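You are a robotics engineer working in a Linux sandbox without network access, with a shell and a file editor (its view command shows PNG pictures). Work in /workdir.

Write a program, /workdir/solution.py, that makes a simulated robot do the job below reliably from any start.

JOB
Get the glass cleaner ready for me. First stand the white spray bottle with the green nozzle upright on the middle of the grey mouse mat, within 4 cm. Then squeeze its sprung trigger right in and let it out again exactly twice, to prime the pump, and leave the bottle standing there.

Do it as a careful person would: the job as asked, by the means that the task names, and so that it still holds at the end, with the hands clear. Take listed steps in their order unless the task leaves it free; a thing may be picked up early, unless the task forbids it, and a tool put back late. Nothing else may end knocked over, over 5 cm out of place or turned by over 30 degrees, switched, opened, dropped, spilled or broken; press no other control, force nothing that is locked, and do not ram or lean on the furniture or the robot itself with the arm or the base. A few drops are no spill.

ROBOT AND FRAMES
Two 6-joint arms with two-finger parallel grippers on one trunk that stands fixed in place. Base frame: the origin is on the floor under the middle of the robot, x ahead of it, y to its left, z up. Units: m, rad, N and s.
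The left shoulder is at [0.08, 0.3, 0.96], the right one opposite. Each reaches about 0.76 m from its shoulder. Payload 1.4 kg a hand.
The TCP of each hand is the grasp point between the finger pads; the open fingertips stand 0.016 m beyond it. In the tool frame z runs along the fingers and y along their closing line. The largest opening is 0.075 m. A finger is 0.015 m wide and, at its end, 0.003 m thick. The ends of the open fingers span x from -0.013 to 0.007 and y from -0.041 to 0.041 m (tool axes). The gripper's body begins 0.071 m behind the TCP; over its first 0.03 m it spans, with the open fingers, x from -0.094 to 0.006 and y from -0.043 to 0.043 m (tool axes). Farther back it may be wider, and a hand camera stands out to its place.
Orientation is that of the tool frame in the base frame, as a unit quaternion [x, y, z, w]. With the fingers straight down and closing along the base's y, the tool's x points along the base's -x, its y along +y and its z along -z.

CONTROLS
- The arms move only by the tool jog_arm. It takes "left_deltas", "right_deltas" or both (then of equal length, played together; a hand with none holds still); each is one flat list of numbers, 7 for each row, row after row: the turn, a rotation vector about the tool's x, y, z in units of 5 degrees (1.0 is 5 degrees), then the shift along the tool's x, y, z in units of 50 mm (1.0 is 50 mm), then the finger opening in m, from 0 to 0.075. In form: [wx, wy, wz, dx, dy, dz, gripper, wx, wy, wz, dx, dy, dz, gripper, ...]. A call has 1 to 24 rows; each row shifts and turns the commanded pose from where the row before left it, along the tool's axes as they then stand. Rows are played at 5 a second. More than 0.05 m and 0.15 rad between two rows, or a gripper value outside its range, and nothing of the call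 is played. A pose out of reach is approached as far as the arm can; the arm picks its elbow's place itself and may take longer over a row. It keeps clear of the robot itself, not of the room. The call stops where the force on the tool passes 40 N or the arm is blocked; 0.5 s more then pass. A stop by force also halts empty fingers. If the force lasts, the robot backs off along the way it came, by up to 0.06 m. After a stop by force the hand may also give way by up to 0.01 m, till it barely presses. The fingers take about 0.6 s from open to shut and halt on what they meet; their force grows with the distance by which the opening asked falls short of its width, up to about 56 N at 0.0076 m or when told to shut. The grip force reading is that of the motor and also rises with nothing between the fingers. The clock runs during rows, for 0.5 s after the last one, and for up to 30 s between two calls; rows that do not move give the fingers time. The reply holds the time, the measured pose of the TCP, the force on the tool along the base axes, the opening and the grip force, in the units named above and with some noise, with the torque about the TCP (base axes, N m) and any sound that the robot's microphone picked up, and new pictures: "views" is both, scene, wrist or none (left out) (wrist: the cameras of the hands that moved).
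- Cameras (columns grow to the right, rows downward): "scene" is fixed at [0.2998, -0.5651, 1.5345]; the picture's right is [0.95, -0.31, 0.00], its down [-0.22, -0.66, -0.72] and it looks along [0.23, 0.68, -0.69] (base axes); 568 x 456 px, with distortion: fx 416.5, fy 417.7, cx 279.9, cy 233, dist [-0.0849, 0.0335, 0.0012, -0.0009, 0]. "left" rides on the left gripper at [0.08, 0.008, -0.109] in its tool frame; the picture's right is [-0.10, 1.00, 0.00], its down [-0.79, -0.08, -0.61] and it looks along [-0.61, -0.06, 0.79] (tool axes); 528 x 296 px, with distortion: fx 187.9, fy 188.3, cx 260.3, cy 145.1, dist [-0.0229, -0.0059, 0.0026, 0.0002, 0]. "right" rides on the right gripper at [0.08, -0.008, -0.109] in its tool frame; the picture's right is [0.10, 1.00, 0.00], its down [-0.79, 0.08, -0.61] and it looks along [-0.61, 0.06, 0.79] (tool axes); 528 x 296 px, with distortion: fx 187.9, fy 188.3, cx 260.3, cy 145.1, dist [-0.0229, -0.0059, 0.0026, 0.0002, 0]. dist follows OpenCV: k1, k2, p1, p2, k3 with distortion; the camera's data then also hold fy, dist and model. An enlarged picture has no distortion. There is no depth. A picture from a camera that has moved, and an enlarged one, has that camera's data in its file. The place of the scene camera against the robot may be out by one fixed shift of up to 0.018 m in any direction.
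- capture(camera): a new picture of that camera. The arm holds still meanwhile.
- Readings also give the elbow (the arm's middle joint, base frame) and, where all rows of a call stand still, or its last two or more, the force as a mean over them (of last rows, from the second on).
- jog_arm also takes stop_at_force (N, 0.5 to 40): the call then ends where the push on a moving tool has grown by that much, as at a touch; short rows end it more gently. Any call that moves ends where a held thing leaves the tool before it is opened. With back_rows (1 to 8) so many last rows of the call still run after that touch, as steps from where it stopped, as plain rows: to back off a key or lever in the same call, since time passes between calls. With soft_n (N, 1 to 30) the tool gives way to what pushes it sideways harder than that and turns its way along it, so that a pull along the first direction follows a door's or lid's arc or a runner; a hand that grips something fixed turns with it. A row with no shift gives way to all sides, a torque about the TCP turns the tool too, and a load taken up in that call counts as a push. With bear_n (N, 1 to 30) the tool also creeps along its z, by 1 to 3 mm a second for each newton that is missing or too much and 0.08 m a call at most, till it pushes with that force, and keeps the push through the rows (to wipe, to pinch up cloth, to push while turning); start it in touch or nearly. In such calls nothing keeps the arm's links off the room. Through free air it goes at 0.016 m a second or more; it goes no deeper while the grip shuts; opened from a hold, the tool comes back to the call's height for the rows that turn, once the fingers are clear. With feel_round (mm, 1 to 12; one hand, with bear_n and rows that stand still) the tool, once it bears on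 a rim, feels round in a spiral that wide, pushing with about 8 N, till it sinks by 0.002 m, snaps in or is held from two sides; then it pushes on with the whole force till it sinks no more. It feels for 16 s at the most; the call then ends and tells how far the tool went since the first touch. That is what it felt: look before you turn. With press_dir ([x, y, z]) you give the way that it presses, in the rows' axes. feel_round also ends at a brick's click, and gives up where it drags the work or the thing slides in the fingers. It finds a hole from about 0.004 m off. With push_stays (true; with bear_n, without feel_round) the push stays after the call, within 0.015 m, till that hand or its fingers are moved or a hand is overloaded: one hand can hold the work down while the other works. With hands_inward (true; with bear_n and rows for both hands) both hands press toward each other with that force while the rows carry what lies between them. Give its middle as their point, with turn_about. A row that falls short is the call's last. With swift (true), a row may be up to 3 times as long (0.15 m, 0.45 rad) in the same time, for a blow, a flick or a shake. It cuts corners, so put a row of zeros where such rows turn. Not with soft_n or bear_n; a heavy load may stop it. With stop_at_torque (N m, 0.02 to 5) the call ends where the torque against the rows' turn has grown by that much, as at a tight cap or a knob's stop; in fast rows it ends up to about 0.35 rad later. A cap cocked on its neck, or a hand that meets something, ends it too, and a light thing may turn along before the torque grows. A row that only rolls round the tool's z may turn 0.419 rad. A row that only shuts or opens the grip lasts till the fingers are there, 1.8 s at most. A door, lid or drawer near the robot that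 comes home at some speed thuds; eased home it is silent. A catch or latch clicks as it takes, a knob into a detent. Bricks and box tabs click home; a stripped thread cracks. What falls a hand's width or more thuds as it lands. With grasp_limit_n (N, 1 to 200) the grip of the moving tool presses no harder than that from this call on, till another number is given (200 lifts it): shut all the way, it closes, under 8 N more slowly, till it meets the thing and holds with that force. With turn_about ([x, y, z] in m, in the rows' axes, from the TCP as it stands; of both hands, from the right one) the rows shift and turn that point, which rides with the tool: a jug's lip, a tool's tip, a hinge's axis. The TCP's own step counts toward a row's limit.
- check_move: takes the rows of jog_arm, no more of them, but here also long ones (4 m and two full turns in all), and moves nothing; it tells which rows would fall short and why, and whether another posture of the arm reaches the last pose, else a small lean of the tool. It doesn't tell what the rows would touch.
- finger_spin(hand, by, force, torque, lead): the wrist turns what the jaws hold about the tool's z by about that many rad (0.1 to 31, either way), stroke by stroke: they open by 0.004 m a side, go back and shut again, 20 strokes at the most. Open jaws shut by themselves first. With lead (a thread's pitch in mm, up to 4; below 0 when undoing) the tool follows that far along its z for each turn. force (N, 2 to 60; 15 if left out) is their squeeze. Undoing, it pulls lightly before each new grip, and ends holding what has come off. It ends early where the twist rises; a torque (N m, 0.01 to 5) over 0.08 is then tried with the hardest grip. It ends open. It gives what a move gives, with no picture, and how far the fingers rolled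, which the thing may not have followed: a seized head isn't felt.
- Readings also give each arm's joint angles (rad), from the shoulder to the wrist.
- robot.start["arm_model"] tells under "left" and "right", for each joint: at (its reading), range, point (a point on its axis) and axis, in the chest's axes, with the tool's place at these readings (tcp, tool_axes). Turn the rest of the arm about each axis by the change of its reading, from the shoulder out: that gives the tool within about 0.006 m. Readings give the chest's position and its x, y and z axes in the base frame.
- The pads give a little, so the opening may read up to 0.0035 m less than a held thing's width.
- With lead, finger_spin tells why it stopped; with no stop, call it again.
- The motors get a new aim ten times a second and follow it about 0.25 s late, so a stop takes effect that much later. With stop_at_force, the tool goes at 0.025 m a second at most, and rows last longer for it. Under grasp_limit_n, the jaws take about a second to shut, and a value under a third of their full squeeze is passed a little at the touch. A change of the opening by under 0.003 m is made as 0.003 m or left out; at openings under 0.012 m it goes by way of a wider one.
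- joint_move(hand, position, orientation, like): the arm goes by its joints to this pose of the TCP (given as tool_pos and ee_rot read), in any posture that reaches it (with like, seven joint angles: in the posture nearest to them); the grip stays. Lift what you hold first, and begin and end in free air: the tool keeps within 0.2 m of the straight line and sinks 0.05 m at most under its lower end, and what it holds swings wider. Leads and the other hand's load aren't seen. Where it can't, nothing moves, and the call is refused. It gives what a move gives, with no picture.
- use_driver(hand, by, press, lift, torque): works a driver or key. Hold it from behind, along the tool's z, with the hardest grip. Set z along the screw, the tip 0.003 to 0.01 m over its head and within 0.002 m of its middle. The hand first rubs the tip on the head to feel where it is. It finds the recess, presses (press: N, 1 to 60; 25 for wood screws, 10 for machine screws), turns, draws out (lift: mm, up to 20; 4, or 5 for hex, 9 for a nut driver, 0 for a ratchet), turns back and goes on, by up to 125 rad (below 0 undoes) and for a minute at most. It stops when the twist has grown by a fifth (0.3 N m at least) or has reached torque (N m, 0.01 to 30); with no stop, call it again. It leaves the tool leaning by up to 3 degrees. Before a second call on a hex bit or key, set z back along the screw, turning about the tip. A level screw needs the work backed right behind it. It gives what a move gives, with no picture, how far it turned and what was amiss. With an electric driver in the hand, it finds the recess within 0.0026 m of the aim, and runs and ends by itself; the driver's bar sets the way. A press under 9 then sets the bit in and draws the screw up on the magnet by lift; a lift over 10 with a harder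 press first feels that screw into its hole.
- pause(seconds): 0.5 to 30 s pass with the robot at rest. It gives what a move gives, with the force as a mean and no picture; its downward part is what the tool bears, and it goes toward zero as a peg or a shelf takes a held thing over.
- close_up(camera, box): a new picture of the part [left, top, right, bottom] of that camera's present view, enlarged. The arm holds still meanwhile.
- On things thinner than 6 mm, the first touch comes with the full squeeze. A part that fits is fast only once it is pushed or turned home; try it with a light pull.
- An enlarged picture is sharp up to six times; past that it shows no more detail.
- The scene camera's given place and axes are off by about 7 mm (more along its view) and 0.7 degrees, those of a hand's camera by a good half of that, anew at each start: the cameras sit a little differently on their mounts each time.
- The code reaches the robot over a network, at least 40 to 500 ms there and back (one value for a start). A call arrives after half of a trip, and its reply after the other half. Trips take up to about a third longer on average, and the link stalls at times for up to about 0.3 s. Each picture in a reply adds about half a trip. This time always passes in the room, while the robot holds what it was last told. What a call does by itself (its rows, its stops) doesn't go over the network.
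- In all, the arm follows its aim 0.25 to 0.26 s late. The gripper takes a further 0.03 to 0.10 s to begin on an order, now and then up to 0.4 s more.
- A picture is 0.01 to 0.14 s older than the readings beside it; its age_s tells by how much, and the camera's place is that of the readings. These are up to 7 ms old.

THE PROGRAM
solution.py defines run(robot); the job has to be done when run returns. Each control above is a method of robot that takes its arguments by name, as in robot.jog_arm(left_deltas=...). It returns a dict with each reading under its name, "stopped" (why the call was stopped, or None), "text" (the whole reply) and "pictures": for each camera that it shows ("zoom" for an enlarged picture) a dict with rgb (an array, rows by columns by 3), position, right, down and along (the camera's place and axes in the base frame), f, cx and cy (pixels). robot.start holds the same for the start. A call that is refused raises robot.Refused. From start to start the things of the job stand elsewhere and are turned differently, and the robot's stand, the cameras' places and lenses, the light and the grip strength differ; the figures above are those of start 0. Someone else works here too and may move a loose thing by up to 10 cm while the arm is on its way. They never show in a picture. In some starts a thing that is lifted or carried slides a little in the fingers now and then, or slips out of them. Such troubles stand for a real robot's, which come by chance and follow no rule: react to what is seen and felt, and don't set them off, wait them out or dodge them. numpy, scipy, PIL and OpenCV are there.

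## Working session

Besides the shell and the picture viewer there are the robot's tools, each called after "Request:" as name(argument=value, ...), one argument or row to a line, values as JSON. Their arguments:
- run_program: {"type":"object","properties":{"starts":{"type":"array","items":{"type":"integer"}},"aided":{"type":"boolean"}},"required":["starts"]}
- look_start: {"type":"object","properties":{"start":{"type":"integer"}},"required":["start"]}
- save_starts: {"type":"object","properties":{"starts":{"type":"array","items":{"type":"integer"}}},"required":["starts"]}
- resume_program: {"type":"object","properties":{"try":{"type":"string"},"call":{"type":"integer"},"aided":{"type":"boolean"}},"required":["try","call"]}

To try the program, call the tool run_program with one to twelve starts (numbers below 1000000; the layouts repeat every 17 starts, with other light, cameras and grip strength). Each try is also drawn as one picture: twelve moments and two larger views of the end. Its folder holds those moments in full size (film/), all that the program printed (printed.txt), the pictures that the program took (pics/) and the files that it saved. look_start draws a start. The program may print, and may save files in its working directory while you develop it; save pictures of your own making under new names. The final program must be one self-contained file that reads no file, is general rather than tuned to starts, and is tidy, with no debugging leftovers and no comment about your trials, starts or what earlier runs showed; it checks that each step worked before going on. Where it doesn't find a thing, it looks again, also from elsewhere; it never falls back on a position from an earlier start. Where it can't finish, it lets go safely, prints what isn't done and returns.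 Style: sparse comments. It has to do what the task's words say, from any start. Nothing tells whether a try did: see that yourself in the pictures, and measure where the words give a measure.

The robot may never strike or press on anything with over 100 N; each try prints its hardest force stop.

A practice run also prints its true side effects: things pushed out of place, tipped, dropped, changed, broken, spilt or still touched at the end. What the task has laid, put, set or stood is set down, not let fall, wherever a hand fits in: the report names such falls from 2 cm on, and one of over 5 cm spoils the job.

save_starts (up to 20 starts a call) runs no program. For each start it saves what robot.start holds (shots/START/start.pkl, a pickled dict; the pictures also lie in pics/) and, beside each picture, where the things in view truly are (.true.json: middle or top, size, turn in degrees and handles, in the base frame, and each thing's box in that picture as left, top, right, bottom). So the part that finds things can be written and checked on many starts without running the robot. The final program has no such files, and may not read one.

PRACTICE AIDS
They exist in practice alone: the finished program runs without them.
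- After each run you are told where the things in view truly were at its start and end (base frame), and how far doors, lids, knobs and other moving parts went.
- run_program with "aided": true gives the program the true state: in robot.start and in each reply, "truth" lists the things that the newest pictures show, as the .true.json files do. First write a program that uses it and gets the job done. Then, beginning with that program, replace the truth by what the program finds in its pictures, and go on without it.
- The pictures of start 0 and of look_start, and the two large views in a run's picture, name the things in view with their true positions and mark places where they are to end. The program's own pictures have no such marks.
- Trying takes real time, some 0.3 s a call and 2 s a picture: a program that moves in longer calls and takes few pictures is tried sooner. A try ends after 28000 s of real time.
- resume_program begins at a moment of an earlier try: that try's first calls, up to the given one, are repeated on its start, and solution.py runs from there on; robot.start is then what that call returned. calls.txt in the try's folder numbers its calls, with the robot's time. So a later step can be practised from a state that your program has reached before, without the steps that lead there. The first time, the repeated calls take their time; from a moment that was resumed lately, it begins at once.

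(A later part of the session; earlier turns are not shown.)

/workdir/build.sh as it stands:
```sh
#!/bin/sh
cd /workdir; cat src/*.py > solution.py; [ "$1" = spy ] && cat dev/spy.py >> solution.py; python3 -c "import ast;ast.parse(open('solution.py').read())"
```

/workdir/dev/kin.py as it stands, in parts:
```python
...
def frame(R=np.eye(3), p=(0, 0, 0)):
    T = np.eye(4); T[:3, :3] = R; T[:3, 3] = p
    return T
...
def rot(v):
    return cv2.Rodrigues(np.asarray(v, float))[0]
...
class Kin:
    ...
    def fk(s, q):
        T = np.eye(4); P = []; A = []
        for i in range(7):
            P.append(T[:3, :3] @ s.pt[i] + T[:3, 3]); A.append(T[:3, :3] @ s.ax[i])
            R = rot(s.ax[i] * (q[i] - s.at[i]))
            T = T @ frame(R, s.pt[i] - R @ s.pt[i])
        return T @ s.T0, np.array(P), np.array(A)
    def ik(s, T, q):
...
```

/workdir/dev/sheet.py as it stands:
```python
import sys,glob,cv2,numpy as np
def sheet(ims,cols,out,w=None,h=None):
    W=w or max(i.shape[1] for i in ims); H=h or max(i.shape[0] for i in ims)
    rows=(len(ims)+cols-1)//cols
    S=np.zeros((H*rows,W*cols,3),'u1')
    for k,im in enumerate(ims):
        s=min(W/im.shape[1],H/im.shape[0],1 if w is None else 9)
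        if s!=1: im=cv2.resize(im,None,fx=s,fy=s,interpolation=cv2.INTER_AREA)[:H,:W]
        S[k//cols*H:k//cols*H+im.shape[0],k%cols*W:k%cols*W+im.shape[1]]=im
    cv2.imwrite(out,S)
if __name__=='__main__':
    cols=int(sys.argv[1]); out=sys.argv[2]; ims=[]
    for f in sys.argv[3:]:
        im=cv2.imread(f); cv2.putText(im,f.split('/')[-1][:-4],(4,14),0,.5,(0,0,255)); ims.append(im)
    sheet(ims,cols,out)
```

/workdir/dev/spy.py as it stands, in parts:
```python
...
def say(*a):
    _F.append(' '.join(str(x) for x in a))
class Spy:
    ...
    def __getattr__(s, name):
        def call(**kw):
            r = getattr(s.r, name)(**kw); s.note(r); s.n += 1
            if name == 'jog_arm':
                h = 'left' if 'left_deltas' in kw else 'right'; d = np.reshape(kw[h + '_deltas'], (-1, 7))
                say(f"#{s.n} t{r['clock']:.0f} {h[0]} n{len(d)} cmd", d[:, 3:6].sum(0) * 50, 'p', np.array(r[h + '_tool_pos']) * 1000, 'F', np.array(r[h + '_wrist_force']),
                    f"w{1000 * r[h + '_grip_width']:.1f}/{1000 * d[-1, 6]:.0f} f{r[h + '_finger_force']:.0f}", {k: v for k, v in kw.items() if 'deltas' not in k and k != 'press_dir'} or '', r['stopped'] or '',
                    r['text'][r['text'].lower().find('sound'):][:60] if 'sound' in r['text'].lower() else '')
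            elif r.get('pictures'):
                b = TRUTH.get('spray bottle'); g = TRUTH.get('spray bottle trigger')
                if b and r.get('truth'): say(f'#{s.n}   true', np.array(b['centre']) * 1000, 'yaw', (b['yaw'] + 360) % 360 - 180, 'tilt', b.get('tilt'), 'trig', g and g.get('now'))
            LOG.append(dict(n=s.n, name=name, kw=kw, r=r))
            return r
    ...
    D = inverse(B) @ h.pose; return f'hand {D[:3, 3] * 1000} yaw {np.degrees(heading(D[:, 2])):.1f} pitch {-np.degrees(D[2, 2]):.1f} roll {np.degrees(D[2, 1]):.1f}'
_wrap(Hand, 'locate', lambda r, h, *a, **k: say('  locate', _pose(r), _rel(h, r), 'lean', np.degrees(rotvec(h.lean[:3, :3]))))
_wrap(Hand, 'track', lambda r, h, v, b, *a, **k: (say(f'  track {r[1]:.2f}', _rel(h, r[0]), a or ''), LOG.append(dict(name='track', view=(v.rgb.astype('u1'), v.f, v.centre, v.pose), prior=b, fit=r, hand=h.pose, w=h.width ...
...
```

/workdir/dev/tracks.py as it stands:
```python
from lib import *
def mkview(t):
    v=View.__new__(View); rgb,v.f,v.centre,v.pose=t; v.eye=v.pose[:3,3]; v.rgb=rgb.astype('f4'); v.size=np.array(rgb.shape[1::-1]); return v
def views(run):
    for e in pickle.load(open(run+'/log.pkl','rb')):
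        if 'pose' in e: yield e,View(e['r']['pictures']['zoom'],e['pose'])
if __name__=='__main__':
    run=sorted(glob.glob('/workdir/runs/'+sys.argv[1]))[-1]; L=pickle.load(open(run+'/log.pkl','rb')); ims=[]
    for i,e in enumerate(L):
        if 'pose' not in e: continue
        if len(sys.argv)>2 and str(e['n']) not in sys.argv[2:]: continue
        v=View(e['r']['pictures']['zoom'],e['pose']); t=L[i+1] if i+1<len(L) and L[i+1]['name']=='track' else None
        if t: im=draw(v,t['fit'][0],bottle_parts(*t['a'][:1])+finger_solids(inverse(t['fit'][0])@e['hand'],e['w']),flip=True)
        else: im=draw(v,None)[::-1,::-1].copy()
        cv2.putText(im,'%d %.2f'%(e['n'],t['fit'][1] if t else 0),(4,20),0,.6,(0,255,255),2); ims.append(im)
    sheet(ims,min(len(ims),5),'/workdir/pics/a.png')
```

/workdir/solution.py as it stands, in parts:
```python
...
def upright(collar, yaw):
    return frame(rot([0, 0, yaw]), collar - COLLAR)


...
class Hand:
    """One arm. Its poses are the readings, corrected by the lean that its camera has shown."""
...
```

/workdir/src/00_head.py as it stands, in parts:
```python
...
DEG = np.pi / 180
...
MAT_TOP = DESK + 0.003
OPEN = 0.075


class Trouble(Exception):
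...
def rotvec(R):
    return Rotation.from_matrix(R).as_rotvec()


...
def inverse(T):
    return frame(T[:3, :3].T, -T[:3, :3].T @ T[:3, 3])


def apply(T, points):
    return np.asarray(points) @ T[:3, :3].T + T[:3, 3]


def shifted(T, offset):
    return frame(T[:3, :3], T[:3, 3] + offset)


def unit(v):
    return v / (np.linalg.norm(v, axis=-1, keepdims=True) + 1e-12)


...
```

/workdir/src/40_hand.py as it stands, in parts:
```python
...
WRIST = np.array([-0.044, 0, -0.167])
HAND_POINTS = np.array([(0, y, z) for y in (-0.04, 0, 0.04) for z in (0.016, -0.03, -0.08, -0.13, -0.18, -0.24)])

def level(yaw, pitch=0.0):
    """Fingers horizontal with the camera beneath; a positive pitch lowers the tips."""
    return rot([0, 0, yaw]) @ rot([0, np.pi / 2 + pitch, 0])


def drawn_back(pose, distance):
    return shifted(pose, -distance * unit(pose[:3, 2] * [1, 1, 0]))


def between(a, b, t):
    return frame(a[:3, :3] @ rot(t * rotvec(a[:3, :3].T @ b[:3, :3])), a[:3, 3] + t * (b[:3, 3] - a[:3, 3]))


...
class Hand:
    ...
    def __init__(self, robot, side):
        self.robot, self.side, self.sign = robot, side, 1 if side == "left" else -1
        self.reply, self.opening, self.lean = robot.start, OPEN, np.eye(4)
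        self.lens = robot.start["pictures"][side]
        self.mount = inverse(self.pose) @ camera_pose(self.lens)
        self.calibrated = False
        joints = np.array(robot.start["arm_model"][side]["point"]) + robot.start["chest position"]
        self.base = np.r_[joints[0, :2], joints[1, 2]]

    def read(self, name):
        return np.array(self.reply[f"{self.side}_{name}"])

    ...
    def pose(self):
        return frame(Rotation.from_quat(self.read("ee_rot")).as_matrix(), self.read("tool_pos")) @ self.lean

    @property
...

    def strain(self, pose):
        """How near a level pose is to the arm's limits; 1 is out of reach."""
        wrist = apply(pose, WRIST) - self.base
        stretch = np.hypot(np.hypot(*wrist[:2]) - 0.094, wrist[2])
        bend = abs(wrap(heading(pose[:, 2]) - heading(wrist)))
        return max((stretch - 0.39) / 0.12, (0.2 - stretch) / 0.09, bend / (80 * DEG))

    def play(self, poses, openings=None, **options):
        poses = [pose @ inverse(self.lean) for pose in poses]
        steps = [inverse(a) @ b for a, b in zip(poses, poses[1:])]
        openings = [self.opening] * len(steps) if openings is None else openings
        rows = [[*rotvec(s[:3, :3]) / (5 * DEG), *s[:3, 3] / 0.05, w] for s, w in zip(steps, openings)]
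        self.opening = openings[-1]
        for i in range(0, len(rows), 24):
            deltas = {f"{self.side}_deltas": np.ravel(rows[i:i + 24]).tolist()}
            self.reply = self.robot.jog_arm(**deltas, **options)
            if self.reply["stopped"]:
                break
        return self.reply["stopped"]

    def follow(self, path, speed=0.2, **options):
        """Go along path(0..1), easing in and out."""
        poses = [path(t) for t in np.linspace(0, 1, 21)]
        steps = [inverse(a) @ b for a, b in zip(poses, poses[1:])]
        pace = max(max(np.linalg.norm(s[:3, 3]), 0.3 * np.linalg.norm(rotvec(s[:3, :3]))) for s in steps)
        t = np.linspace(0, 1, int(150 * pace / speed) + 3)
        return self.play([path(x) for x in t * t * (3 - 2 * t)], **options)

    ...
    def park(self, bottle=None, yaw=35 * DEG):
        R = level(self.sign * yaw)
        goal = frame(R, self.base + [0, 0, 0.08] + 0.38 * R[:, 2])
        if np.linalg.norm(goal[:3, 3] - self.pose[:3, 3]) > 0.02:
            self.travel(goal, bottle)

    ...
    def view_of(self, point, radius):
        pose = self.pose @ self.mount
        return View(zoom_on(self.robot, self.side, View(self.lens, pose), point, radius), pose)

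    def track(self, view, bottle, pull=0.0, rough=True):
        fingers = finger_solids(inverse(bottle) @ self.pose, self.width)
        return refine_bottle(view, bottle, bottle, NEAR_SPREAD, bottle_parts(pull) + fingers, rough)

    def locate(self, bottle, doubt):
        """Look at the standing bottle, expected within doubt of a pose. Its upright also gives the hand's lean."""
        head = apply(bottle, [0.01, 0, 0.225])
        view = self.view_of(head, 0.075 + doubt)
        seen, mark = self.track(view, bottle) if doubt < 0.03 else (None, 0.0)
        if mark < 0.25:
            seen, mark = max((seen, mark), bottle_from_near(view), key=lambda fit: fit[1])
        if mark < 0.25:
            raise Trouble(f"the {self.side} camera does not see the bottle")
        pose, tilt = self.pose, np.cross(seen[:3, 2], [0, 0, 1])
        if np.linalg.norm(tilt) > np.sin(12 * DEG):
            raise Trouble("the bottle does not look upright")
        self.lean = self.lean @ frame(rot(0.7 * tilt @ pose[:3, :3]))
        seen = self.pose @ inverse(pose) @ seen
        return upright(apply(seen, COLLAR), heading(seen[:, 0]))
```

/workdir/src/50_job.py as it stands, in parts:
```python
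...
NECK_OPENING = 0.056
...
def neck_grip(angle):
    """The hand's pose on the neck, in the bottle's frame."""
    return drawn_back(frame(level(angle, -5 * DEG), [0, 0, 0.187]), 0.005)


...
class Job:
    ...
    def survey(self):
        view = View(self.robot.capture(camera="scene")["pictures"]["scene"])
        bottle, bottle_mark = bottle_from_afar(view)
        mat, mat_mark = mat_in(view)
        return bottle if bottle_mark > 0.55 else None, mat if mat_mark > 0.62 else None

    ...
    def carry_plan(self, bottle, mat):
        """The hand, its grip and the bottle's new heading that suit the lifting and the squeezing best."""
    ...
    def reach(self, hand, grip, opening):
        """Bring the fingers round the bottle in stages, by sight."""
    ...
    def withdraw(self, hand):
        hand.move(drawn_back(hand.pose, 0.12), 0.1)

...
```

```bash
cd /workdir && tail -n +29 runs/010_start1/spy.txt | cut -c1-170; cd dev; python3 tracks.py '010*'
```

```text
#14 t25 r n2 cmd [0. 0. 0.] p [645.4 -93.7 998.2] F [-5.2 -1.8  1.2] w30.4/0 f58 {'grasp_limit_n': 200}  
#15   true [655. -93. 935.] yaw -4.0 tilt 1 trig -0.0
  track 0.28 hand [  0.9  -0.1 188.9] yaw 49.8 pitch -4.9 roll 0.8 
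   read pitch -4.7 roll -0.1 torque [-0.7  0.1 -0.9]
#16 t27 r n4 cmd [-15.9  -0.9   1.9] p [647.  -93.  999.9] F [ 0.4 -0.6 -3.9] w30.4/0 f59   
#17   true [656. -92. 936.] yaw -4.0 tilt 1 trig -0.0
  track 0.29 hand [  0.8  -0.2 188.8] yaw 48.9 pitch -4.7 roll 0.8 
   read pitch -4.2 roll -0.0 torque [ 1.9 -4.4  0.4]
#18 t28 r n4 cmd [-15.9  -0.9   1.7] p [ 646.6  -93.1 1002.2] F [ 0.9  0.6 -5. ] w30.4/0 f58   
#19   true [654. -93. 937.] yaw -4.0 tilt 3 trig -0.0
  track 0.31 hand [ -0.1  -0.7 187.7] yaw 47.5 pitch -4.9 roll 0.5 
   read pitch -2.2 roll 0.6 torque [ 1.4 -4.7  0.5]
#20 t30 r n4 cmd [-15.9  -0.7   1.2] p [ 645.3  -93.4 1004.5] F [-0.1 -0.8 -7.3] w30.4/0 f58   
#21   true [650. -94. 938.] yaw -4.0 tilt 6 trig -0.0
  track 0.39 hand [ -0.8  -0.8 186.8] yaw 47.0 pitch -5.1 roll 0.4 
   read pitch -0.2 roll 1.8 torque [ 1.1 -4.   0.5]
#22 t31 r n4 cmd [-16.   -0.4   0.6] p [ 643.6  -94.8 1005.5] F [-2.5 -1.2 -6.1] w30.4/0 f58   
#23   true [646. -95. 939.] yaw -5.0 tilt 8 trig -0.0
  track 0.44 hand [  0.1  -0.3 187.9] yaw 47.4 pitch -5.0 roll 0.7 
   read pitch 1.9 roll 3.0 torque [ 0.4 -4.   0. ]
#24 t33 r n4 cmd [-16.   -0.1   0. ] p [ 640.9  -95.4 1006.8] F [ 0.5  0.5 -8.9] w30.4/0 f58   
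#25   true [641. -97. 940.] yaw -5.0 tilt 11 trig -0.0
  track 0.45 hand [  1.4   0.6 189.4] yaw 47.7 pitch -5.0 roll 1.2 
   read pitch 3.8 roll 4.2 torque [ 0.6 -3.9 -0.1]
#26   true [641. -97. 940.] yaw -5.0 tilt 11 trig -0.0
  afar 0.63 [661.6 -45.9 797.7] 17
  mat 0.95 [505.2 229.1 802.6] 89
#27 t40 r n21 cmd [ -7.1 303.9  30.7] p [ 499.7  162.8 1008. ] F [-4.  -8.2 -3.5] w30.4/0 f58   
#28   true [514. 150. 939.] yaw -23.0 tilt 11 trig -0.0
  track 0.38 hand [  1.5   0.2 189.8] yaw 45.5 pitch -6.9 roll 1.6 
   read pitch -4.6 roll -7.3 torque [-1.7  0.2  0.6]
#29   true [514. 150. 939.] yaw -23.0 tilt 11 trig -0.0
  afar 0.77 [516.9 209.  799.9] -27
  mat 0.92 [492.4 299.5 802.8] 85
#30 t44 r n3 cmd [ 9.8  1.8 -1.1] p [ 501.2  163.6 1007.6] F [ 0.4 -3.1 -1.3] w30.4/0 f58   
#31   true [515. 151. 938.] yaw -23.0 tilt 12 trig -0.0
  track 0.38 hand [  3.8   1.9 193.6] yaw 43.1 pitch -8.2 roll 2.6 
   read pitch -5.7 roll -7.0 torque [-3.2  0.2  0.5]
#32 t46 r n3 cmd [ 9.7  1.8 -1.3] p [ 502.5  165.3 1006.9] F [ 1.2 -2.1 -1.8] w30.4/0 f58   
#33   true [517. 153. 938.] yaw -24.0 tilt 12 trig -0.0
  track 0.36 hand [  6.4   4.2 200.2] yaw 45.7 pitch -11.0 roll 3.2 
   read pitch -7.0 roll -6.6 torque [-3.2 -0.2  0.8]
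#34 t47 r n3 cmd [ 9.7  1.7 -1.6] p [ 503.9  165.8 1005.9] F [-1.3 -5.4 -0.5] w30.4/0 f58   
#35   true [518. 153. 938.] yaw -24.0 tilt 12 trig -0.0
  track 0.35 hand [  7.2   4.8 202.8] yaw 46.6 pitch -12.8 roll 3.3 
   read pitch -8.1 roll -6.2 torque [-3.1  0.2  0. ]
#36 t48 r n3 cmd [ 9.7  1.7 -1.7] p [ 505.2  166.  1005. ] F [ -3.9 -10.4   2. ] w30.4/0 f57   
#37   true [519. 153. 938.] yaw -24.0 tilt 12 trig -0.0
  track 0.31 hand [  2.1  -0.2 188.2] yaw 44.2 pitch -9.9 roll 3.7 
   read pitch -9.7 roll -5.7 torque [-3.8  0.3  1. ]
#38 t50 r n3 cmd [ 9.7  1.6 -2. ] p [ 506.8  166.  1004.4] F [-2.9 -7.1  1.8] w30.4/0 f58   
#39   true [521. 154. 938.] yaw -25.0 tilt 12 trig -0.0
  track 0.30 hand [  0.7  -0.7 188.7] yaw 43.7 pitch -7.5 roll 5.4 
   read pitch -10.9 roll -5.2 torque [-3.6 -0.3  0.7]
#40 t51 r n3 cmd [ 9.6  1.5 -2.2] p [ 508.   165.5 1003.5] F [-2.6 -8.1  3.1] w30.4/0 f57   
#41   true [522. 153. 937.] yaw -25.0 tilt 12 trig -0.0
  track 0.25 hand [  1.   -3.4 187. ] yaw 45.4 pitch -4.6 roll 1.6 
   read pitch -12.1 roll -4.5 torque [-4.5  0.1  1.1]
#42 t52 r n3 cmd [ 9.6  1.4 -2.4] p [ 508.8  165.7 1002.7] F [ -3.5 -10.3   5.3] w30.4/0 f58   
#43   true [523. 153. 937.] yaw -26.0 tilt 12 trig -0.0
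  track 0.25 hand [ -0.3  -1.7 191.3] yaw 40.5 pitch -4.2 roll 0.9 
   read pitch -13.3 roll -4.1 torque [-5.8  0.4  0.9]
#44 t54 r n3 cmd [ 9.6  1.3 -2.7] p [ 509.   165.5 1002.4] F [-1.3 -6.8  3.9] w30.4/0 f58   
#45   true [523. 153. 937.] yaw -26.0 tilt 12 trig -0.0
  track 0.20 hand [  2.7   0.2 195.3] yaw 49.4 pitch -3.5 roll 0.2 
   read pitch -14.9 roll -3.6 torque [-5.  -1.6  0.3]
#46 t55 r n3 cmd [ 9.5  1.2 -2.9] p [ 509.2  164.8 1001.7] F [-0.6 -7.1  4.4] w30.4/0 f58   
#47   true [524. 153. 937.] yaw -26.0 tilt 12 trig -0.0
  track 0.18 hand [  2.2  -0.6 195. ] yaw 50.8 pitch -2.5 roll -1.8 
   read pitch -16.2 roll -3.2 torque [-6.  -1.1  0.1]
#48   true [524. 153. 937.] yaw -26.0 tilt 12 trig -0.0
  afar 0.76 [534.  218.3 799.8] -27
  mat 0.92 [491.8 302.8 802.8] 85
#49 t61 r n8 cmd [0. 0. 0.] p [497.7 181.5 984.1] F [-0.5 -1.9  2.3] w56.4/56 f0   
#50   true [577. 304. 831.] yaw -40.0 tilt 91 trig -0.0
  track 0.05 hand [ -1.   -1.3 186.9] yaw 51.1 pitch -4.1 roll -0.3 
  near 0.00
Traceback (most recent call last):
  File "solution.py", line 784, in run
    try: _run(Spy(robot))
         ~~~~^^^^^^^^^^^^
  File "solution.py", line 738, in run
    Job(robot).do()
    ~~~~~~~~~~~~~^^
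  File "solution.py", line 731, in do
    self.carry(self.bottle, mat)
    ~~~~~~~~~~^^^^^^^^^^^^^^^^^^
  File "solution.py", line 807, in carry
    self.bottle = hand.locate(hand.pose @ held, 0.02)
                  ~~~~~~~~~~~^^^^^^^^^^^^^^^^^^^^^^^^
  File "solution.py", line 768, in g
    r = f(*a, **k); show(r, *a, **k); return r
  File "solution.py", line 608, in locate
    raise Trouble(f"the {self.side} camera does not see the bottle")
<run_path>.Trouble: the right camera does not see the bottle
```

```bash
cd /workdir/dev && cat > stiff.py <<'E'
from lib import *
import kin
run=sorted(glob.glob('/workdir/runs/'+sys.argv[1]))[-1]; L=pickle.load(open(run+'/log.pkl','rb'))
s0=pickle.load(open('/workdir/shots/%s/start.pkl'%run.split('start')[-1],'rb')); side=sys.argv[2]
K=kin.Kin(s0,side)
P=lambda r:frame(Rotation.from_quat(r[side+'_ee_rot']).as_matrix(),r[side+'_tool_pos'])
C=P(s0)
for e in L:
    if e['name']!='jog_arm' or side+'_deltas' not in e['kw']: continue
    for d in np.reshape(e['kw'][side+'_deltas'],(-1,7)): C=C@frame(rot(d[:3]*5*DEG),d[3:6]*.05)
    r=e['r']; q=np.array(r[side+'_joint angles']); q1=K.ik(P(r),q); qc=K.ik(C,q); F,Pp,A=K.fk(q)
    if qc is None: print(e['n'],'none'); continue
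    tau=np.cross(A,F[:3,3]-Pp)@r[side+'_wrist_force']+A@r[side+'_wrist_torque']
    i=[0,1,3,4,5,6]; print(e['n'],'dq',np.degrees(q1-qc)[i].round(1),'tau',tau[i].round(2),'dp',((P(r)-C)[:3,3]*1000).round(0))
E
python3 stiff.py '010*' right; python3 -c "
import pickle
L=pickle.load(open('/workdir/runs/010_start1/log.pkl','rb'))
for e in L:
    if e.get('n') in (24,49): print(e['r']['text'])
"
```

```text
3 dq [ 0.2  0.2 -0.6  1.2  0.1 -0.1] tau [ 0.47  0.07 -0.32 -0.08 -0.23  0.11] dp [ 2.  0. -1.]
6 dq [-0.3 -0.3  0.4  0.2 -0.   0.2] tau [ 0.53 -1.45  0.21 -0.42 -0.54  0.14] dp [-1. -3. -0.]
8 dq [-0.3 -0.4  0.4 -0.4 -0.2  0.3] tau [-0.31 -1.34 -0.12 -0.42 -0.25  0.07] dp [-1. -2.  2.]
10 dq [-0.2 -0.8  0.6 -0.1  0.   0.2] tau [-0.23 -0.07  0.55  0.03 -0.19  0.05] dp [-2. -2.  4.]
12 dq [-0.3 -0.4  0.4 -0.5  0.   0.4] tau [ 0.34 -1.17  0.05 -0.29 -0.36  0.16] dp [-1. -3.  3.]
14 dq [-0.2 -0.4  0.4 -0.1 -0.1 -0.1] tau [-0.07 -0.9   0.4  -0.16 -0.28  0.04] dp [-1. -3.  2.]
16 dq [-0.2  1.3  0.4 -1.2  0.  -0.4] tau [-0.39  1.87  1.14  0.38  0.05 -0.18] dp [  1.  -2. -13.]
18 dq [-0.1  1.8  0.9  0.1  0.1 -0.9] tau [ 0.22  2.53  1.5   0.58 -0.06 -0.21] dp [  0.  -2. -26.]
20 dq [-0.   2.3  1.3  1.6  0.3 -1.1] tau [-0.4   3.91  2.79  1.18  0.01 -0.21] dp [ -0.  -2. -40.]
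22 dq [-0.1  2.9  1.7  3.1  0.3 -1.1] tau [-0.19  3.09  2.7   1.03 -0.14 -0.21] dp [ -1.  -3. -55.]
24 dq [-0.1  3.5  2.3  4.3  0.4 -1.1] tau [ 0.18  4.88  3.4   1.47  0.04 -0.23] dp [ -1.  -3. -70.]
27 dq [-0.9  1.   2.3  7.5  1.1 -0.6] tau [-1.7   1.85  2.97  1.04  0.99 -0.36] dp [  7. -12. -58.]
30 dq [-0.9  0.6  2.   6.9  1.3 -1. ] tau [-1.5   0.96  1.16  0.58  0.45 -0.39] dp [  8. -13. -48.]
32 dq [-0.8  0.3  1.6  6.1  1.4 -1.4] tau [-1.41  1.31  1.16  0.64  0.31 -0.37] dp [  8. -13. -39.]
34 dq [-0.9 -0.1  1.3  5.5  1.6 -1.7] tau [-1.79  0.33  1.19  0.36  0.73 -0.46] dp [  9. -13. -30.]
36 dq [-1.  -0.3  1.2  3.9  1.6 -2.2] tau [-2.71 -1.4   0.92 -0.2   1.18 -0.68] dp [  9. -14. -21.]
38 dq [-1.1 -0.7  0.9  3.2  1.7 -2.4] tau [-1.76 -1.17  0.5  -0.22  0.75 -0.57] dp [ 11. -15. -12.]
40 dq [-1.2 -1.2  0.8  2.4  1.7 -2.5] tau [-2.31 -1.9   0.12 -0.45  0.83 -0.68] dp [ 12. -17.  -3.]
42 dq [-1.2 -1.5  0.4  1.6  1.8 -3. ] tau [-2.91 -3.24 -0.4  -0.9   1.03 -0.87] dp [ 12. -17.   6.]
44 dq [-1.3 -1.7  0.2  0.1  1.7 -3.5] tau [-2.41 -2.37 -0.53 -0.72  0.66 -0.77] dp [ 13. -18.  16.]
46 dq [-1.3 -2.1  0.1 -0.9  1.7 -3.9] tau [-2.9  -2.56 -0.66 -0.74  0.72 -0.87] dp [ 13. -19.  25.]
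49 dq [-0.1 -0.7 -0.1  0.   0.3 -0.3] tau [-0.6  -1.48 -0.7  -0.56  0.18 -0.11] dp [ 2. -2.  8.]
clock: 32.9
left_tool_pos: [0.3725, 0.5178, 1.0386]
left_ee_rot: [-0.211, 0.677, 0.214, 0.672]
left_wrist_force: [2.1, 1.3, 0.9]
left_wrist_torque: [-0.01, 0.08, 0.0]
left_grip_width: 0.0749
left_finger_force: 0.1
left_joint angles: [-0.606, -0.391, 0.0, 2.7, -0.735, 1.574, -0.005]
left_elbow: [-0.006, 0.254, 1.2041]
right_tool_pos: [0.6409, -0.0954, 1.0068]
right_ee_rot: [-0.258, 0.67, 0.261, 0.645]
right_wrist_force: [0.5, 0.5, -8.9]
right_wrist_torque: [0.06, -0.39, -0.01]
right_grip_width: 0.0304
right_finger_force: 58.0
right_joint angles: [0.195, 0.616, 0.0, 1.676, -0.682, 1.014, -0.003]
right_elbow: [0.2289, -0.266, 1.176]
right joints allow a turn about the tool's z of: [1.92, -1.92]
chest position: [0.0001, 0.0, 0.9601]
chest axes: [[1.0, 0.0, -0.0001], [0.0, 1.0, 0.0], [0.0001, 0.0, 1.0]]
clock: 60.7
left_tool_pos: [0.3721, 0.5177, 1.0382]
left_ee_rot: [-0.211, 0.677, 0.214, 0.672]
left_wrist_force: [1.8, 1.1, -0.6]
left_mean force: [1.1, 0.42, 0.17]
left_wrist_torque: [0.0, 0.02, 0.0]
left_grip_width: 0.0749
left_finger_force: 0.1
left_joint angles: [-0.607, -0.393, 0.0, 2.702, -0.735, 1.574, -0.005]
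left_elbow: [-0.006, 0.254, 1.2041]
right_tool_pos: [0.4977, 0.1815, 0.9841]
right_ee_rot: [-0.156, 0.576, 0.145, 0.789]
right_wrist_force: [-0.5, -1.9, 2.3]
right_mean force: [-1.22, -3.42, 2.4]
right_wrist_torque: [-0.02, -0.03, -0.01]
right_grip_width: 0.0564
right_finger_force: 0.0
right_joint angles: [0.97, 0.942, 0.0, 1.56, -1.267, 2.072, -0.246]
right_elbow: [0.1918, -0.1068, 1.1149]
right joints allow a turn about the tool's z of: [2.269, -1.745]
chest position: [0.0, 0.0, 0.9601]
chest axes: [[1.0, 0.0, 0.0], [0.0, 1.0, 0.0], [0.0, 0.0, 1.0]]
```

```bash
cd /workdir && python3 - <<'E'
s=open('src/40_hand.py').read()
s=s.replace('''HAND_POINTS =''','''UPPER_ARM, FOREARM, WRIST_LINK, SHOULDER = 0.264, 0.252, 0.074, 0.02
HAND_POINTS =''')
s=s.replace('''        self.reply, self.opening, self.lean = robot.start, OPEN, np.eye(4)
''','''        self.reply, self.opening, self.lean = robot.start, OPEN, np.zeros(2)
        joints = np.array(robot.start["arm_model"][side]["point"]) + robot.start["chest position"]
        self.base = np.r_[joints[0, :2], joints[1, 2]]
        self.aim = self.pose
''')
s=s.replace('''        self.calibrated = False
        joints = np.array(robot.start["arm_model"][side]["point"]) + robot.start["chest position"]
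        self.base = np.r_[joints[0, :2], joints[1, 2]]
''','''        self.calibrated = False
''')
s=s.replace('''        return frame(Rotation.from_quat(self.read("ee_rot")).as_matrix(), self.read("tool_pos")) @ self.lean
''','''        return self.leaned(frame(Rotation.from_quat(self.read("ee_rot")).as_matrix(), self.read("tool_pos")), 1)
''')
s=s.replace('''    def strain(self, pose):''','''    def hinge(self, pose):
        """The common direction of the shoulder's, elbow's and wrist's axes."""
        return unit(np.cross(UP, apply(pose, WRIST) - self.base))

    def leaned(self, pose, sign):
        pitch, roll = sign * self.lean
        return frame(rot(pitch * self.hinge(pose)) @ pose[:3, :3] @ rot([0, 0, roll]), pose[:3, 3])

    def braced(self, pose, load):
        """Where to aim so that the soft joints hold a level pose under a load."""
        hinge = self.hinge(pose)
        out = np.cross(hinge, UP)
        shoulder, wrist = self.base + SHOULDER * out, apply(pose, WRIST) - WRIST_LINK * out
        span = np.linalg.norm(wrist - shoulder)
        corner = np.arccos(min((UPPER_ARM ** 2 + span ** 2 - FOREARM ** 2) / (2 * UPPER_ARM * span), 1))
        elbow = shoulder + rot(-corner * hinge) @ (wrist - shoulder) * UPPER_ARM / span
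        aim = pose
        for joint, stiffness in ((wrist, 10), (elbow, 80), (shoulder, 80)):
            R = rot(-hinge * load * ((pose[:3, 3] - joint) @ out) / stiffness)
            aim = frame(R, joint - R @ joint) @ aim
        return aim

    @property
    def load(self):
        """The weight on the hand, from how far it hangs below its aim."""
        pose = self.pose
        return (self.aim[2, 3] - pose[2, 3]) / (self.braced(pose, 1)[2, 3] - pose[2, 3])

    def strain(self, pose):''')
s=s.replace("np.hypot(*wrist[:2]) - 0.094","np.hypot(*wrist[:2]) - SHOULDER - WRIST_LINK")
s=s.replace('''        poses = [pose @ inverse(self.lean) for pose in poses]
''','''        self.aim = self.aim @ inverse(poses[0]) @ poses[-1]
        poses = [self.leaned(pose, -1) for pose in poses]
''')
s=s.replace('''            if self.reply["stopped"]:
                break
''','''            if self.reply["stopped"]:
                self.aim = self.pose
                break
''')
s=s.replace('''        pose, tilt = self.pose, np.cross(seen[:3, 2], [0, 0, 1])''','''        pose, tilt = self.pose, np.cross(seen[:3, 2], UP)''')
s=s.replace('''        self.lean = self.lean @ frame(rot(0.7 * tilt @ pose[:3, :3]))
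''','''        axes = np.c_[self.hinge(pose), pose[:3, 2]][:2]
        self.lean = self.lean + np.linalg.solve(axes.T @ axes + 0.3 * np.eye(2), axes.T @ tilt[:2])
''')
open('src/40_hand.py','w').write(s)
s=open('src/00_head.py').read()
s=s.replace("OPEN = 0.075\n","OPEN = 0.075\nUP = np.array([0.0, 0.0, 1.0])\n")
open('src/00_head.py','w').write(s)
s=open('src/50_job.py').read()
s=s.replace("drawn_back(frame(level(angle, -5 * DEG), [0, 0, 0.187]), 0.005)","drawn_back(frame(level(angle, -4 * DEG), [0, 0, 0.185]), 0.007)")
open('src/50_job.py','w').write(s)
s=open('dev/spy.py').read()
s=s.replace("np.degrees(rotvec(h.lean[:3, :3]))","np.degrees(h.lean)")
s=s.replace('''say(f"#{s.n} t{r['clock']:.0f} {h[0]} n{len(d)} cmd", d[:, 3:6].sum(0) * 50, 'p',''','''say(f"#{s.n} t{r['clock']:.0f} {h[0]} n{len(d)}", 'p',''')
open('dev/spy.py','w').write(s)
E
cat > dev/x1.py <<'E'
def carry(self, bottle, mat):
    hand, grip, end = self.carry_plan(bottle, mat)
    self.reach(hand, grip, NECK_OPENING)
    hand.grip(0.0, grasp_limit_n=200)
    hand.aim = start = hand.pose
    held = inverse(hand.pose) @ self.bottle
    def look():
        v = hand.view_of(apply(hand.pose @ held, [0.01, 0, 0.225]), 0.08); B = hand.pose @ held
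        say('   foot', B[:3, 3] * 1000, 'tilt', np.degrees(B[:2, 2]), 'load %.1f' % hand.load); hand.track(v, B)
    def bear(goal, load=None, speed=0.1):
        a, l0 = hand.pose, hand.load; l1 = l0 if load is None else load
        hand.follow(lambda t: hand.braced(between(a, goal, t), l0 + t * (l1 - l0)), speed); look()
    for l in (3, 5): bear(start, l, 0.06)
    up = shifted(start, [0, 0, 0.04])
    for i in range(3): bear(up, None, 0.06)
    self.survey()
    end = shifted(end, self.bottle[:3, 3] - bottle[:3, 3]); goal = end @ inverse(held); goal[2, 3] = start[2, 3] + 0.003
    for i in range(2): bear(shifted(goal, [0, 0, 0.04]), None, 0.12)
    self.survey()
    bear(goal, None, 0.04)
    a = hand.aim; hand.follow(lambda t: between(a, goal, t), 0.06); look()
    self.survey()
    hand.play([hand.pose] * 9, [0.03, 0.034, 0.038, 0.044, 0.05] + [NECK_OPENING] * 3)
    self.bottle = hand.locate(hand.pose @ held, 0.02)
    self.withdraw(hand)
    hand.park(self.bottle)
Job.carry = carry
E
./build.sh spy; cat dev/x1.py >> solution.py
```

```text
(no output)
```

Request:
run_program(
  starts=[1],
  aided=true,
)

```text
start 1: the program ran to its end; ended at 61 s after 41 calls; force stops 0; side effects: glass spray is still touched; glass spray trigger is still touched; picture: runs/011_start1/film.png
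truly, at the start (base frame, m): spray bottle middle [0.654, -0.092, 0.935], turned 174.0 degrees; mouse mat middle [0.502, 0.199, 0.802], turned 88.0 degrees; spray bottle trigger middle [0.691, -0.096, 1.025], turned to -0.0 degrees (shut 0.0, open 20.0); dial middle [0.78, 0.34, 0.848], turned to 0.0 degrees (shut 0.0, open 355.0); timer middle [0.78, 0.34, 0.817], turned -100.0 degrees; mobile phone middle [0.75, 0.108, 0.805], turned -115.0 degrees; yellow order book cover middle [0.651, 0.101, 0.63], turned to -0.0 degrees (shut 0.0, open 185.0); yellow order book middle [0.647, 0.1, 0.625], turned -6.0 degrees
truly, at the end (base frame, m): spray bottle middle [0.484, 0.169, 0.94], turned 126.0 degrees; mouse mat middle [0.501, 0.2, 0.802], turned 88.0 degrees; spray bottle trigger middle [0.515, 0.143, 1.029], turned to -0.0 degrees (shut 0.0, open 20.0); mobile phone middle [0.75, 0.108, 0.805], turned -115.0 degrees; dial middle [0.78, 0.34, 0.848], turned to 0.0 degrees (shut 0.0, open 355.0); timer middle [0.78, 0.34, 0.817], turned -100.0 degrees; yellow order book cover middle [0.651, 0.101, 0.63], turned to -0.0 degrees (shut 0.0, open 185.0); keyboard middle [0.65, 0.665, 0.813], turned -88.0 degrees; yellow order book middle [0.647, 0.1, 0.625], turned -6.0 degrees
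truly, parts that move: spray bottle trigger turns from 0 (shut) to 20 (open) degrees: -0 at the start, -0 to -0 on the way, -0 at the end; dial turns from 0 (shut) to 355 (open) degrees: 0 at the start, 0 to 0 on the way, 0 at the end; yellow order book cover turns from 0 (shut) to 185 (open) degrees: -0 at the start, -0 to -0 on the way, -0 at the end; red hardback notebook cover turns from 0 (shut) to 185 (open) degrees: -0 at the start, -0 to -0 on the way, -0 at the end; maroon notebook cover turns from 0 (shut) to 180 (open) degrees: 0 at the start, 0 to 0 on the way, 0 at the end; lilac notebook cover turns from 0 (shut) to 180 (open) degrees: 0 at the start, 0 to 0 on the way, 0 at the end; tablet cover turns from 0 (shut) to 180 (open) degrees: -0 at the start, -0 to -0 on the way, -0 at the end
e "solution.py", line 845, in carry
    self.bottle = hand.locate(hand.pose @ held, 0.02)
                  ~~~~~~~~~~~^^^^^^^^^^^^^^^^^^^^^^^^
  File "solution.py", line 802, in g
    r = f(*a, **k); show(r, *a, **k); return r
  File "solution.py", line 641, in locate
    raise Trouble(f"the {self.side} camera does not see the bottle")
<run_path>.Trouble: the right camera does not see the bottle
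```

```bash
cd /workdir && tail -n +23 runs/011_start1/spy.txt | cut -c1-150
```

```text
  track 0.74 hand [-67.  -77.3 187.9] yaw 50.0 pitch -3.5 roll 0.1 
  locate [649.9 -92.1 812.4] -7 hand [-67.  -77.2 187.6] yaw 50.0 pitch -3.7 roll 0.1 lean [2.6 1.6]
#12 t23 r n5 p [ 609.7 -130.3  996.6] F [-5.9 -2.2  1.3] w56.1/56 f0   
#13   true [654. -92. 935.] yaw -6.0 tilt 0 trig -0.0
  track 0.58 hand [-33.6 -45.  183.1] yaw 50.1 pitch -4.0 roll 0.6 
  locate [648.3 -89.4 813.4] -7 hand [-33.6 -45.1 183.2] yaw 50.1 pitch -3.9 roll 0.5 lean [2.6 1.9]
#14 t24 r n2 p [ 610.  -124.3  996.8] F [-3.5 -1.5  0.7] w56.1/56 f0   
#15   true [654. -92. 935.] yaw -6.0 tilt 0 trig -0.0
  track 0.58 hand [-33.8 -38.7 183.2] yaw 49.7 pitch -3.9 roll 0.3 
  locate [648.1 -89.7 813.5] -7 hand [-33.8 -38.7 183.3] yaw 49.7 pitch -3.8 roll 0.2 lean [2.5 2. ]
#16 t26 r n8 p [ 643.   -95.9 1000.6] F [-5.2 -2.1  1. ] w56.1/56 f0   
#17   true [654. -92. 935.] yaw -6.0 tilt 0 trig -0.0
  track 0.37 hand [ -3.6  -5.9 187.9] yaw 49.5 pitch -4.4 roll -0.6 
  locate [647.2 -90.4 812.7] -6 hand [ -3.6  -5.9 187.9] yaw 49.5 pitch -4.4 roll -0.5 lean [2.5 1.9]
#18 t28 r n2 p [ 643.6  -95.5 1000.6] F [-3.6 -1.8  1.1] w29.7/0 f58 {'grasp_limit_n': 200}  
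#19 t30 r n6 p [ 644.8  -95.5 1002.6] F [-1.9 -1.7 -3.3] w29.7/0 f58   
#20   true [657. -93. 936.] yaw -4.0 tilt 1 trig -0.0
   foot [648.4 -90.4 814.7] tilt [-0. -0.] load 2.8
  track 0.31 hand [ -6.4  -5.6 185.1] yaw 45.9 pitch -5.1 roll -1.4 
#21 t31 r n4 p [ 644.8  -95.2 1003. ] F [-9.1 -1.4 -2.8] w29.7/0 f58   
#22   true [657. -92. 935.] yaw -4.0 tilt 1 trig -0.0
   foot [650.1 -90.  815.1] tilt [-0.5 -0. ] load 4.8
  track 0.32 hand [ -5.7  -5.  185.9] yaw 46.1 pitch -5.3 roll -1.2 
#23 t34 r n6 p [ 645.4  -95.4 1003.6] F [-0.2 -0.2 -1. ] w29.7/0 f58  stopped in row 6 (right hand): the arm was blocked; the commanded pose is now th
#24   true [653. -93. 937.] yaw -4.0 tilt 5 trig -0.0
   foot [637.5 -93.7 815.8] tilt [3.5 1. ] load 0.0
  track 0.37 hand [ -3.4  -3.1 188.4] yaw 46.1 pitch -5.0 roll -0.4 
#25 t36 r n6 p [ 644.2  -96.3 1006.3] F [ 5.4  1.9 -6.8] w29.7/0 f58   
#26   true [651. -94. 938.] yaw -4.0 tilt 6 trig -0.0
   foot [633.7 -96.  818.6] tilt [4.3 1.4] load 3.0
  track 0.41 hand [ -3.   -3.  188.8] yaw 46.5 pitch -4.9 roll -0.3 
#27 t38 r n6 p [ 643.   -96.8 1008.8] F [  6.4   0.7 -11. ] w29.7/0 f58   
#28   true [649. -95. 939.] yaw -4.0 tilt 7 trig -0.0
   foot [628.8 -96.4 821.3] tilt [5.4 1.4] load 5.9
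  track 0.44 hand [ -3.4  -3.3 188.4] yaw 46.5 pitch -4.9 roll -0.5 
#29   true [649. -95. 939.] yaw -4.0 tilt 7 trig -0.0
  afar 0.71 [663.6 -40.9 799.9] 11
  mat 0.96 [505.1 225.5 802.7] 89
#30 t46 r n21 p [ 480.8  166.7 1012. ] F [ 1.1  0.1 -0.2] w29.7/0 f58  stopped in row 21 (right hand): the arm was blocked; the commanded pose is now 
#31   true [487. 160. 941.] yaw -22.0 tilt 9 trig -0.0
   foot [465.8 152.6 825.1] tilt [6.1 5.4] load 0.0
  track 0.44 hand [ -3.7  -2.9 187.6] yaw 45.5 pitch -5.0 roll -0.7 
#32 t48 r n4 p [ 485.1  169.7 1012.7] F [-7.2 -8.8 -3. ] w29.7/0 f58   
#33   true [491. 164. 941.] yaw -22.0 tilt 11 trig -0.0
   foot [479.7 158.9 825.1] tilt [3.2 4.4] load 2.6
  track 0.45 hand [  0.7  -0.5 192.7] yaw 47.0 pitch -9.3 roll 1.5 
#34   true [491. 164. 941.] yaw -22.0 tilt 11 trig -0.0
  afar 0.70 [505.4 209.6 798. ] -13
  mat 0.78 [504.2 225.7 802.8] 89
#35 t53 r n7 p [ 494.2  170.8 1012.4] F [-5.5 -6.8 -1.8] w29.7/0 f58   
#36   true [498. 166. 942.] yaw -24.0 tilt 13 trig -0.0
   foot [503.5 172.8 824.6] tilt [-1.3  0.5] load 1.9
  track 0.35 hand [  0.3   0.2 195.6] yaw 40.8 pitch -5.7 roll 4.5 
#37 t55 r n5 p [ 493.1  171.7 1011.5] F [-0.4  0.3 -2.4] w29.7/0 f58   
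#38   true [498. 166. 942.] yaw -24.0 tilt 13 trig -0.0
   foot [502.6 173.8 823.7] tilt [-1.4  0.5] load -0.7
  track 0.35 hand [ -0.8  -0.1 194.8] yaw 40.3 pitch -5.5 roll 4.3 
#39   true [498. 166. 942.] yaw -24.0 tilt 13 trig -0.0
  afar 0.60 [522.5 215.2 800. ] -9
  mat 0.78 [504.2 225.7 802.8] 89
#40 t61 r n8 p [ 492.1  174.6 1016. ] F [-1.1 -0.9  0. ] w55.8/56 f0   
#41   true [484. 169. 940.] yaw -54.0 tilt 6 trig -0.0
  track 0.10 hand [ -0.2  -0.1 190.8] yaw 54.7 pitch -5.1 roll -1.2 
  near 0.00
Traceback (most recent call last):
  File "solution.py", line 818, in run
    try: _run(Spy(robot))
         ~~~~^^^^^^^^^^^^
  File "solution.py", line 772, in run
    Job(robot).do()
    ~~~~~~~~~~~~~^^
  File "solution.py", line 765, in do
    self.carry(self.bottle, mat)
    ~~~~~~~~~~^^^^^^^^^^^^^^^^^^
  File "solution.py", line 845, in carry
    self.bottle = hand.locate(hand.pose @ held, 0.02)
                  ~~~~~~~~~~~^^^^^^^^^^^^^^^^^^^^^^^^
  File "solution.py", line 802, in g
    r = f(*a, **k); show(r, *a, **k); return r
  File "solution.py", line 641, in locate
    raise Trouble(f"the {self.side} camera does not see the bottle")
<run_path>.Trouble: the right camera does not see the bottle
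```

```bash
cd /workdir && python3 -c "
import pickle
L=pickle.load(open('/workdir/runs/011_start1/log.pkl','rb'))
for e in L:
    if e.get('n') in (23,): print(e['r']['stopped']); print(e['r']['text'][:420])
"; cat runs/011_start1/calls.txt | sed -n 20,32p | cut -c1-260; cd dev; python3 stiff.py '011*' right | sed -n 8,16p; ls ../runs/011_start1 ../runs/011_start1/film
```

```text
stopped in row 6 (right hand): the arm was blocked; the commanded pose is now the measured one
clock: 33.7
left_tool_pos: [0.3714, 0.518, 1.0388]
left_ee_rot: [-0.211, 0.678, 0.215, 0.671]
left_wrist_force: [0.4, 0.0, -0.8]
left_wrist_torque: [0.02, 0.01, 0.0]
left_grip_width: 0.0749
left_finger_force: 0.0
left_joint angles: [-0.609, -0.398, 0.0, 2.7, -0.724, 1.573, -0.007]
left_elbow: [-0.007, 0.2533, 1.2031]
right_tool_pos: [0.6454, -0.0954, 1.0036]
right_ee_rot: [-0.269, 0.633, 0.254, 0.68]
right_wrist_forc
20 29.7 s close_up
21 31.2 s jog_arm
22 31.3 s close_up
23 33.7 s jog_arm
24 33.8 s close_up
25 35.7 s jog_arm
26 35.8 s close_up
27 37.7 s jog_arm
28 37.8 s close_up
29 38.1 s capture
30 46.4 s jog_arm
31 46.5 s close_up
32 47.9 s jog_arm
18 dq [-0.1 -0.9  0.6 -0.1 -0.1 -0.3] tau [-0.38 -0.88  0.1  -0.25 -0.12 -0.05] dp [-2. -2.  5.]
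19 dq [-0.1  0.1  1.5  3.9  0.1 -0.2] tau [-0.56  1.65  1.54  0.54 -0.1  -0.13] dp [ -3.  -2. -27.]
21 dq [-0.2  1.1  1.9  6.3 -0.2 -0.3] tau [ 0.97  1.33  2.72  0.81 -0.84  0.16] dp [ -2.  -2. -50.]
23 dq [-0.2  4.2  2.4  6.6 -0.3 -0.7] tau [-0.13  0.56  0.45  0.2   0.04 -0.09] dp [  1.  -1. -87.]
25 dq [-0.2  6.8  1.9  9.4 -0.4 -1.4] tau [ 0.08  3.9   1.63  0.89  0.29 -0.27] dp [   9.   -0. -120.]
27 dq [-0.1  8.1  2.1 13.8  0.2 -1.8] tau [-0.86  6.47  3.39  1.8   0.57 -0.41] dp [  17.    1. -152.]
30 dq [-1.9  4.7  2.8 26.5  1.6 10.4] tau [-0.42  0.34  0.16  0.19  0.01 -0.07] dp [  22.    1. -173.]
32 dq [-1.9  5.1  5.5 28.7  2.9 10.1] tau [-0.35  1.36  3.18  1.2   0.85 -0.1 ] dp [  31.   10. -205.]
35 dq [-1.5  3.5  8.9 25.3  4.9  7.6] tau [-0.44  0.98  2.34  0.82  0.77 -0.47] dp [  32.    6. -200.]
../runs/011_start1:
calls.txt
film
film.png
log.pkl
pics
printed.txt
solution.py
spy.txt

../runs/011_start1/film:
00_0s.png
01_10s.png
02_10s.png
03_23s.png
04_28s.png
05_34s.png
06_38s.png
07_46s.png
08_48s.png
09_55s.png
10_61s.png
11_61s.png
```

View /workdir/runs/011_start1/film.png

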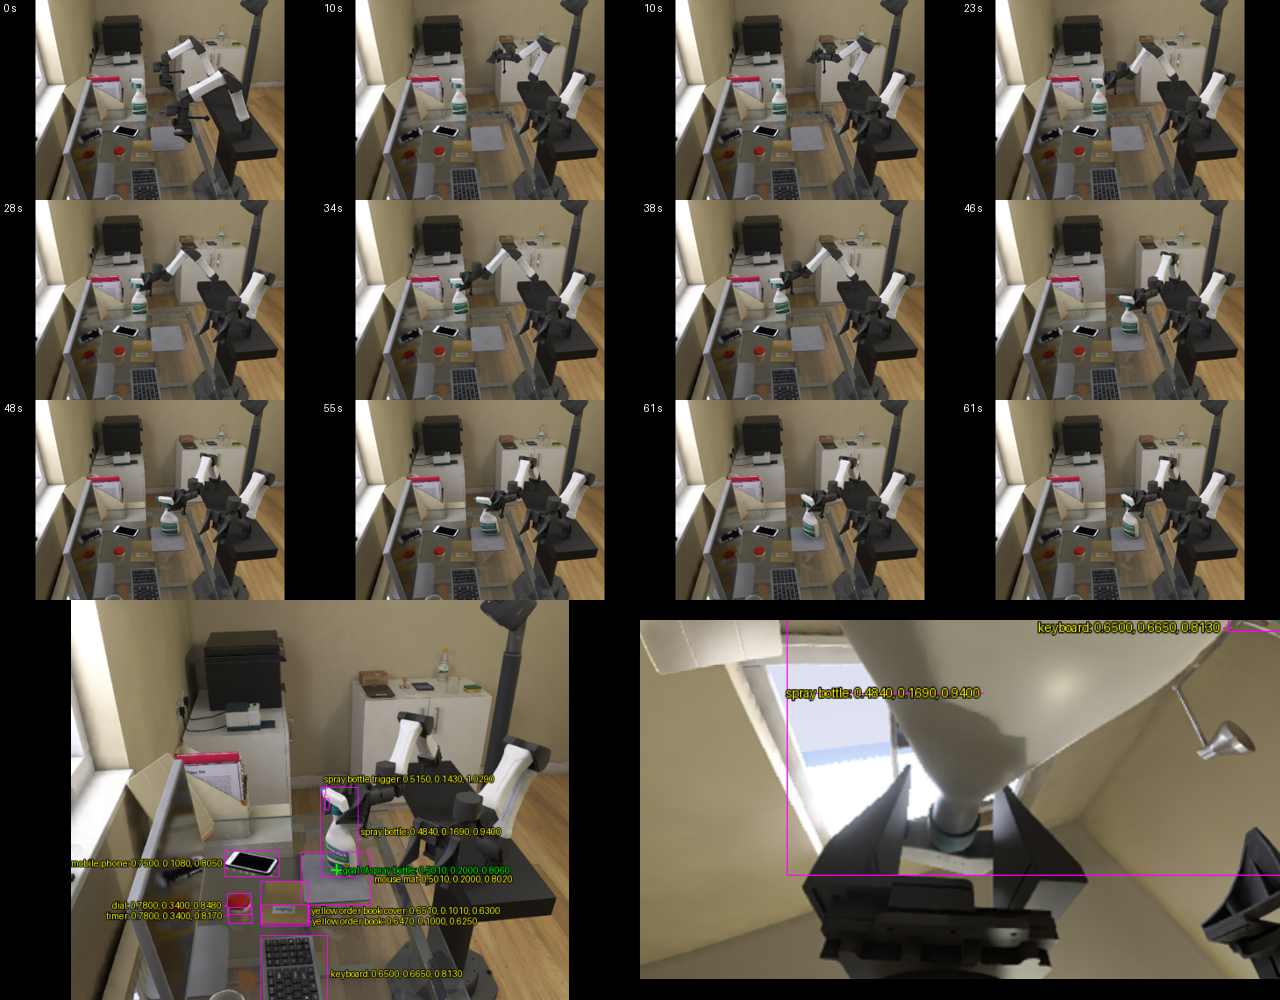

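```bash
cd /workdir && cat > dev/x2.py <<'E'
def _setup(robot, side, lean):
    h = Hand.__new__(Hand); h.robot, h.side, h.sign = robot, side, 1 if side == 'left' else -1
    h.reply, h.opening, h.lean, h.base = robot.start, 0.0, np.radians(lean), np.array([.06, .3 * h.sign, .96]); h.aim = h.pose
    return h
def _x(robot):
    hand = _setup(robot, 'right', [2.5, 1.9]); start = hand.pose
    held = inverse(start) @ upright(np.array([.6472, -.0904, 1.0287]), -6 * DEG)
    def bear(goal, load, speed=0.1, **k):
        a, b = hand.aim, hand.braced(goal, load); hand.follow(lambda t: between(a, b, t), speed, views='wrist', **k); B = hand.pose @ held; t = TRUTH['spray bottle']
        say('   L%.1f foot' % load, B[:3, 3] * 1000, 'tilt', np.degrees(B[:2, 2]), 'off', (hand.aim - hand.pose)[:3, 3] * 1000, 'true', np.array(t['centre']) * 1000, t['tilt'])
    B = start @ held
    bear(start, 4)
    turn = lambda a: B @ frame(rot([0, 0, a * DEG])) @ inverse(held)
    for a in (12, 25): bear(turn(a), 4)
    for l in np.arange(5, 12.1, 0.75):
        bear(turn(25), l)
        if hand.reply['stopped'] or hand.pose[2, 3] > start[2, 3] + 0.03: break
    r = robot.pause(seconds=2); say(r['right_mean force'] if 'right_mean force' in r else r['right_wrist_force'], r['right_tool_pos'])
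_run = _x
E
./build.sh spy; cat dev/x2.py >> solution.py
```

```text
(no output)
```

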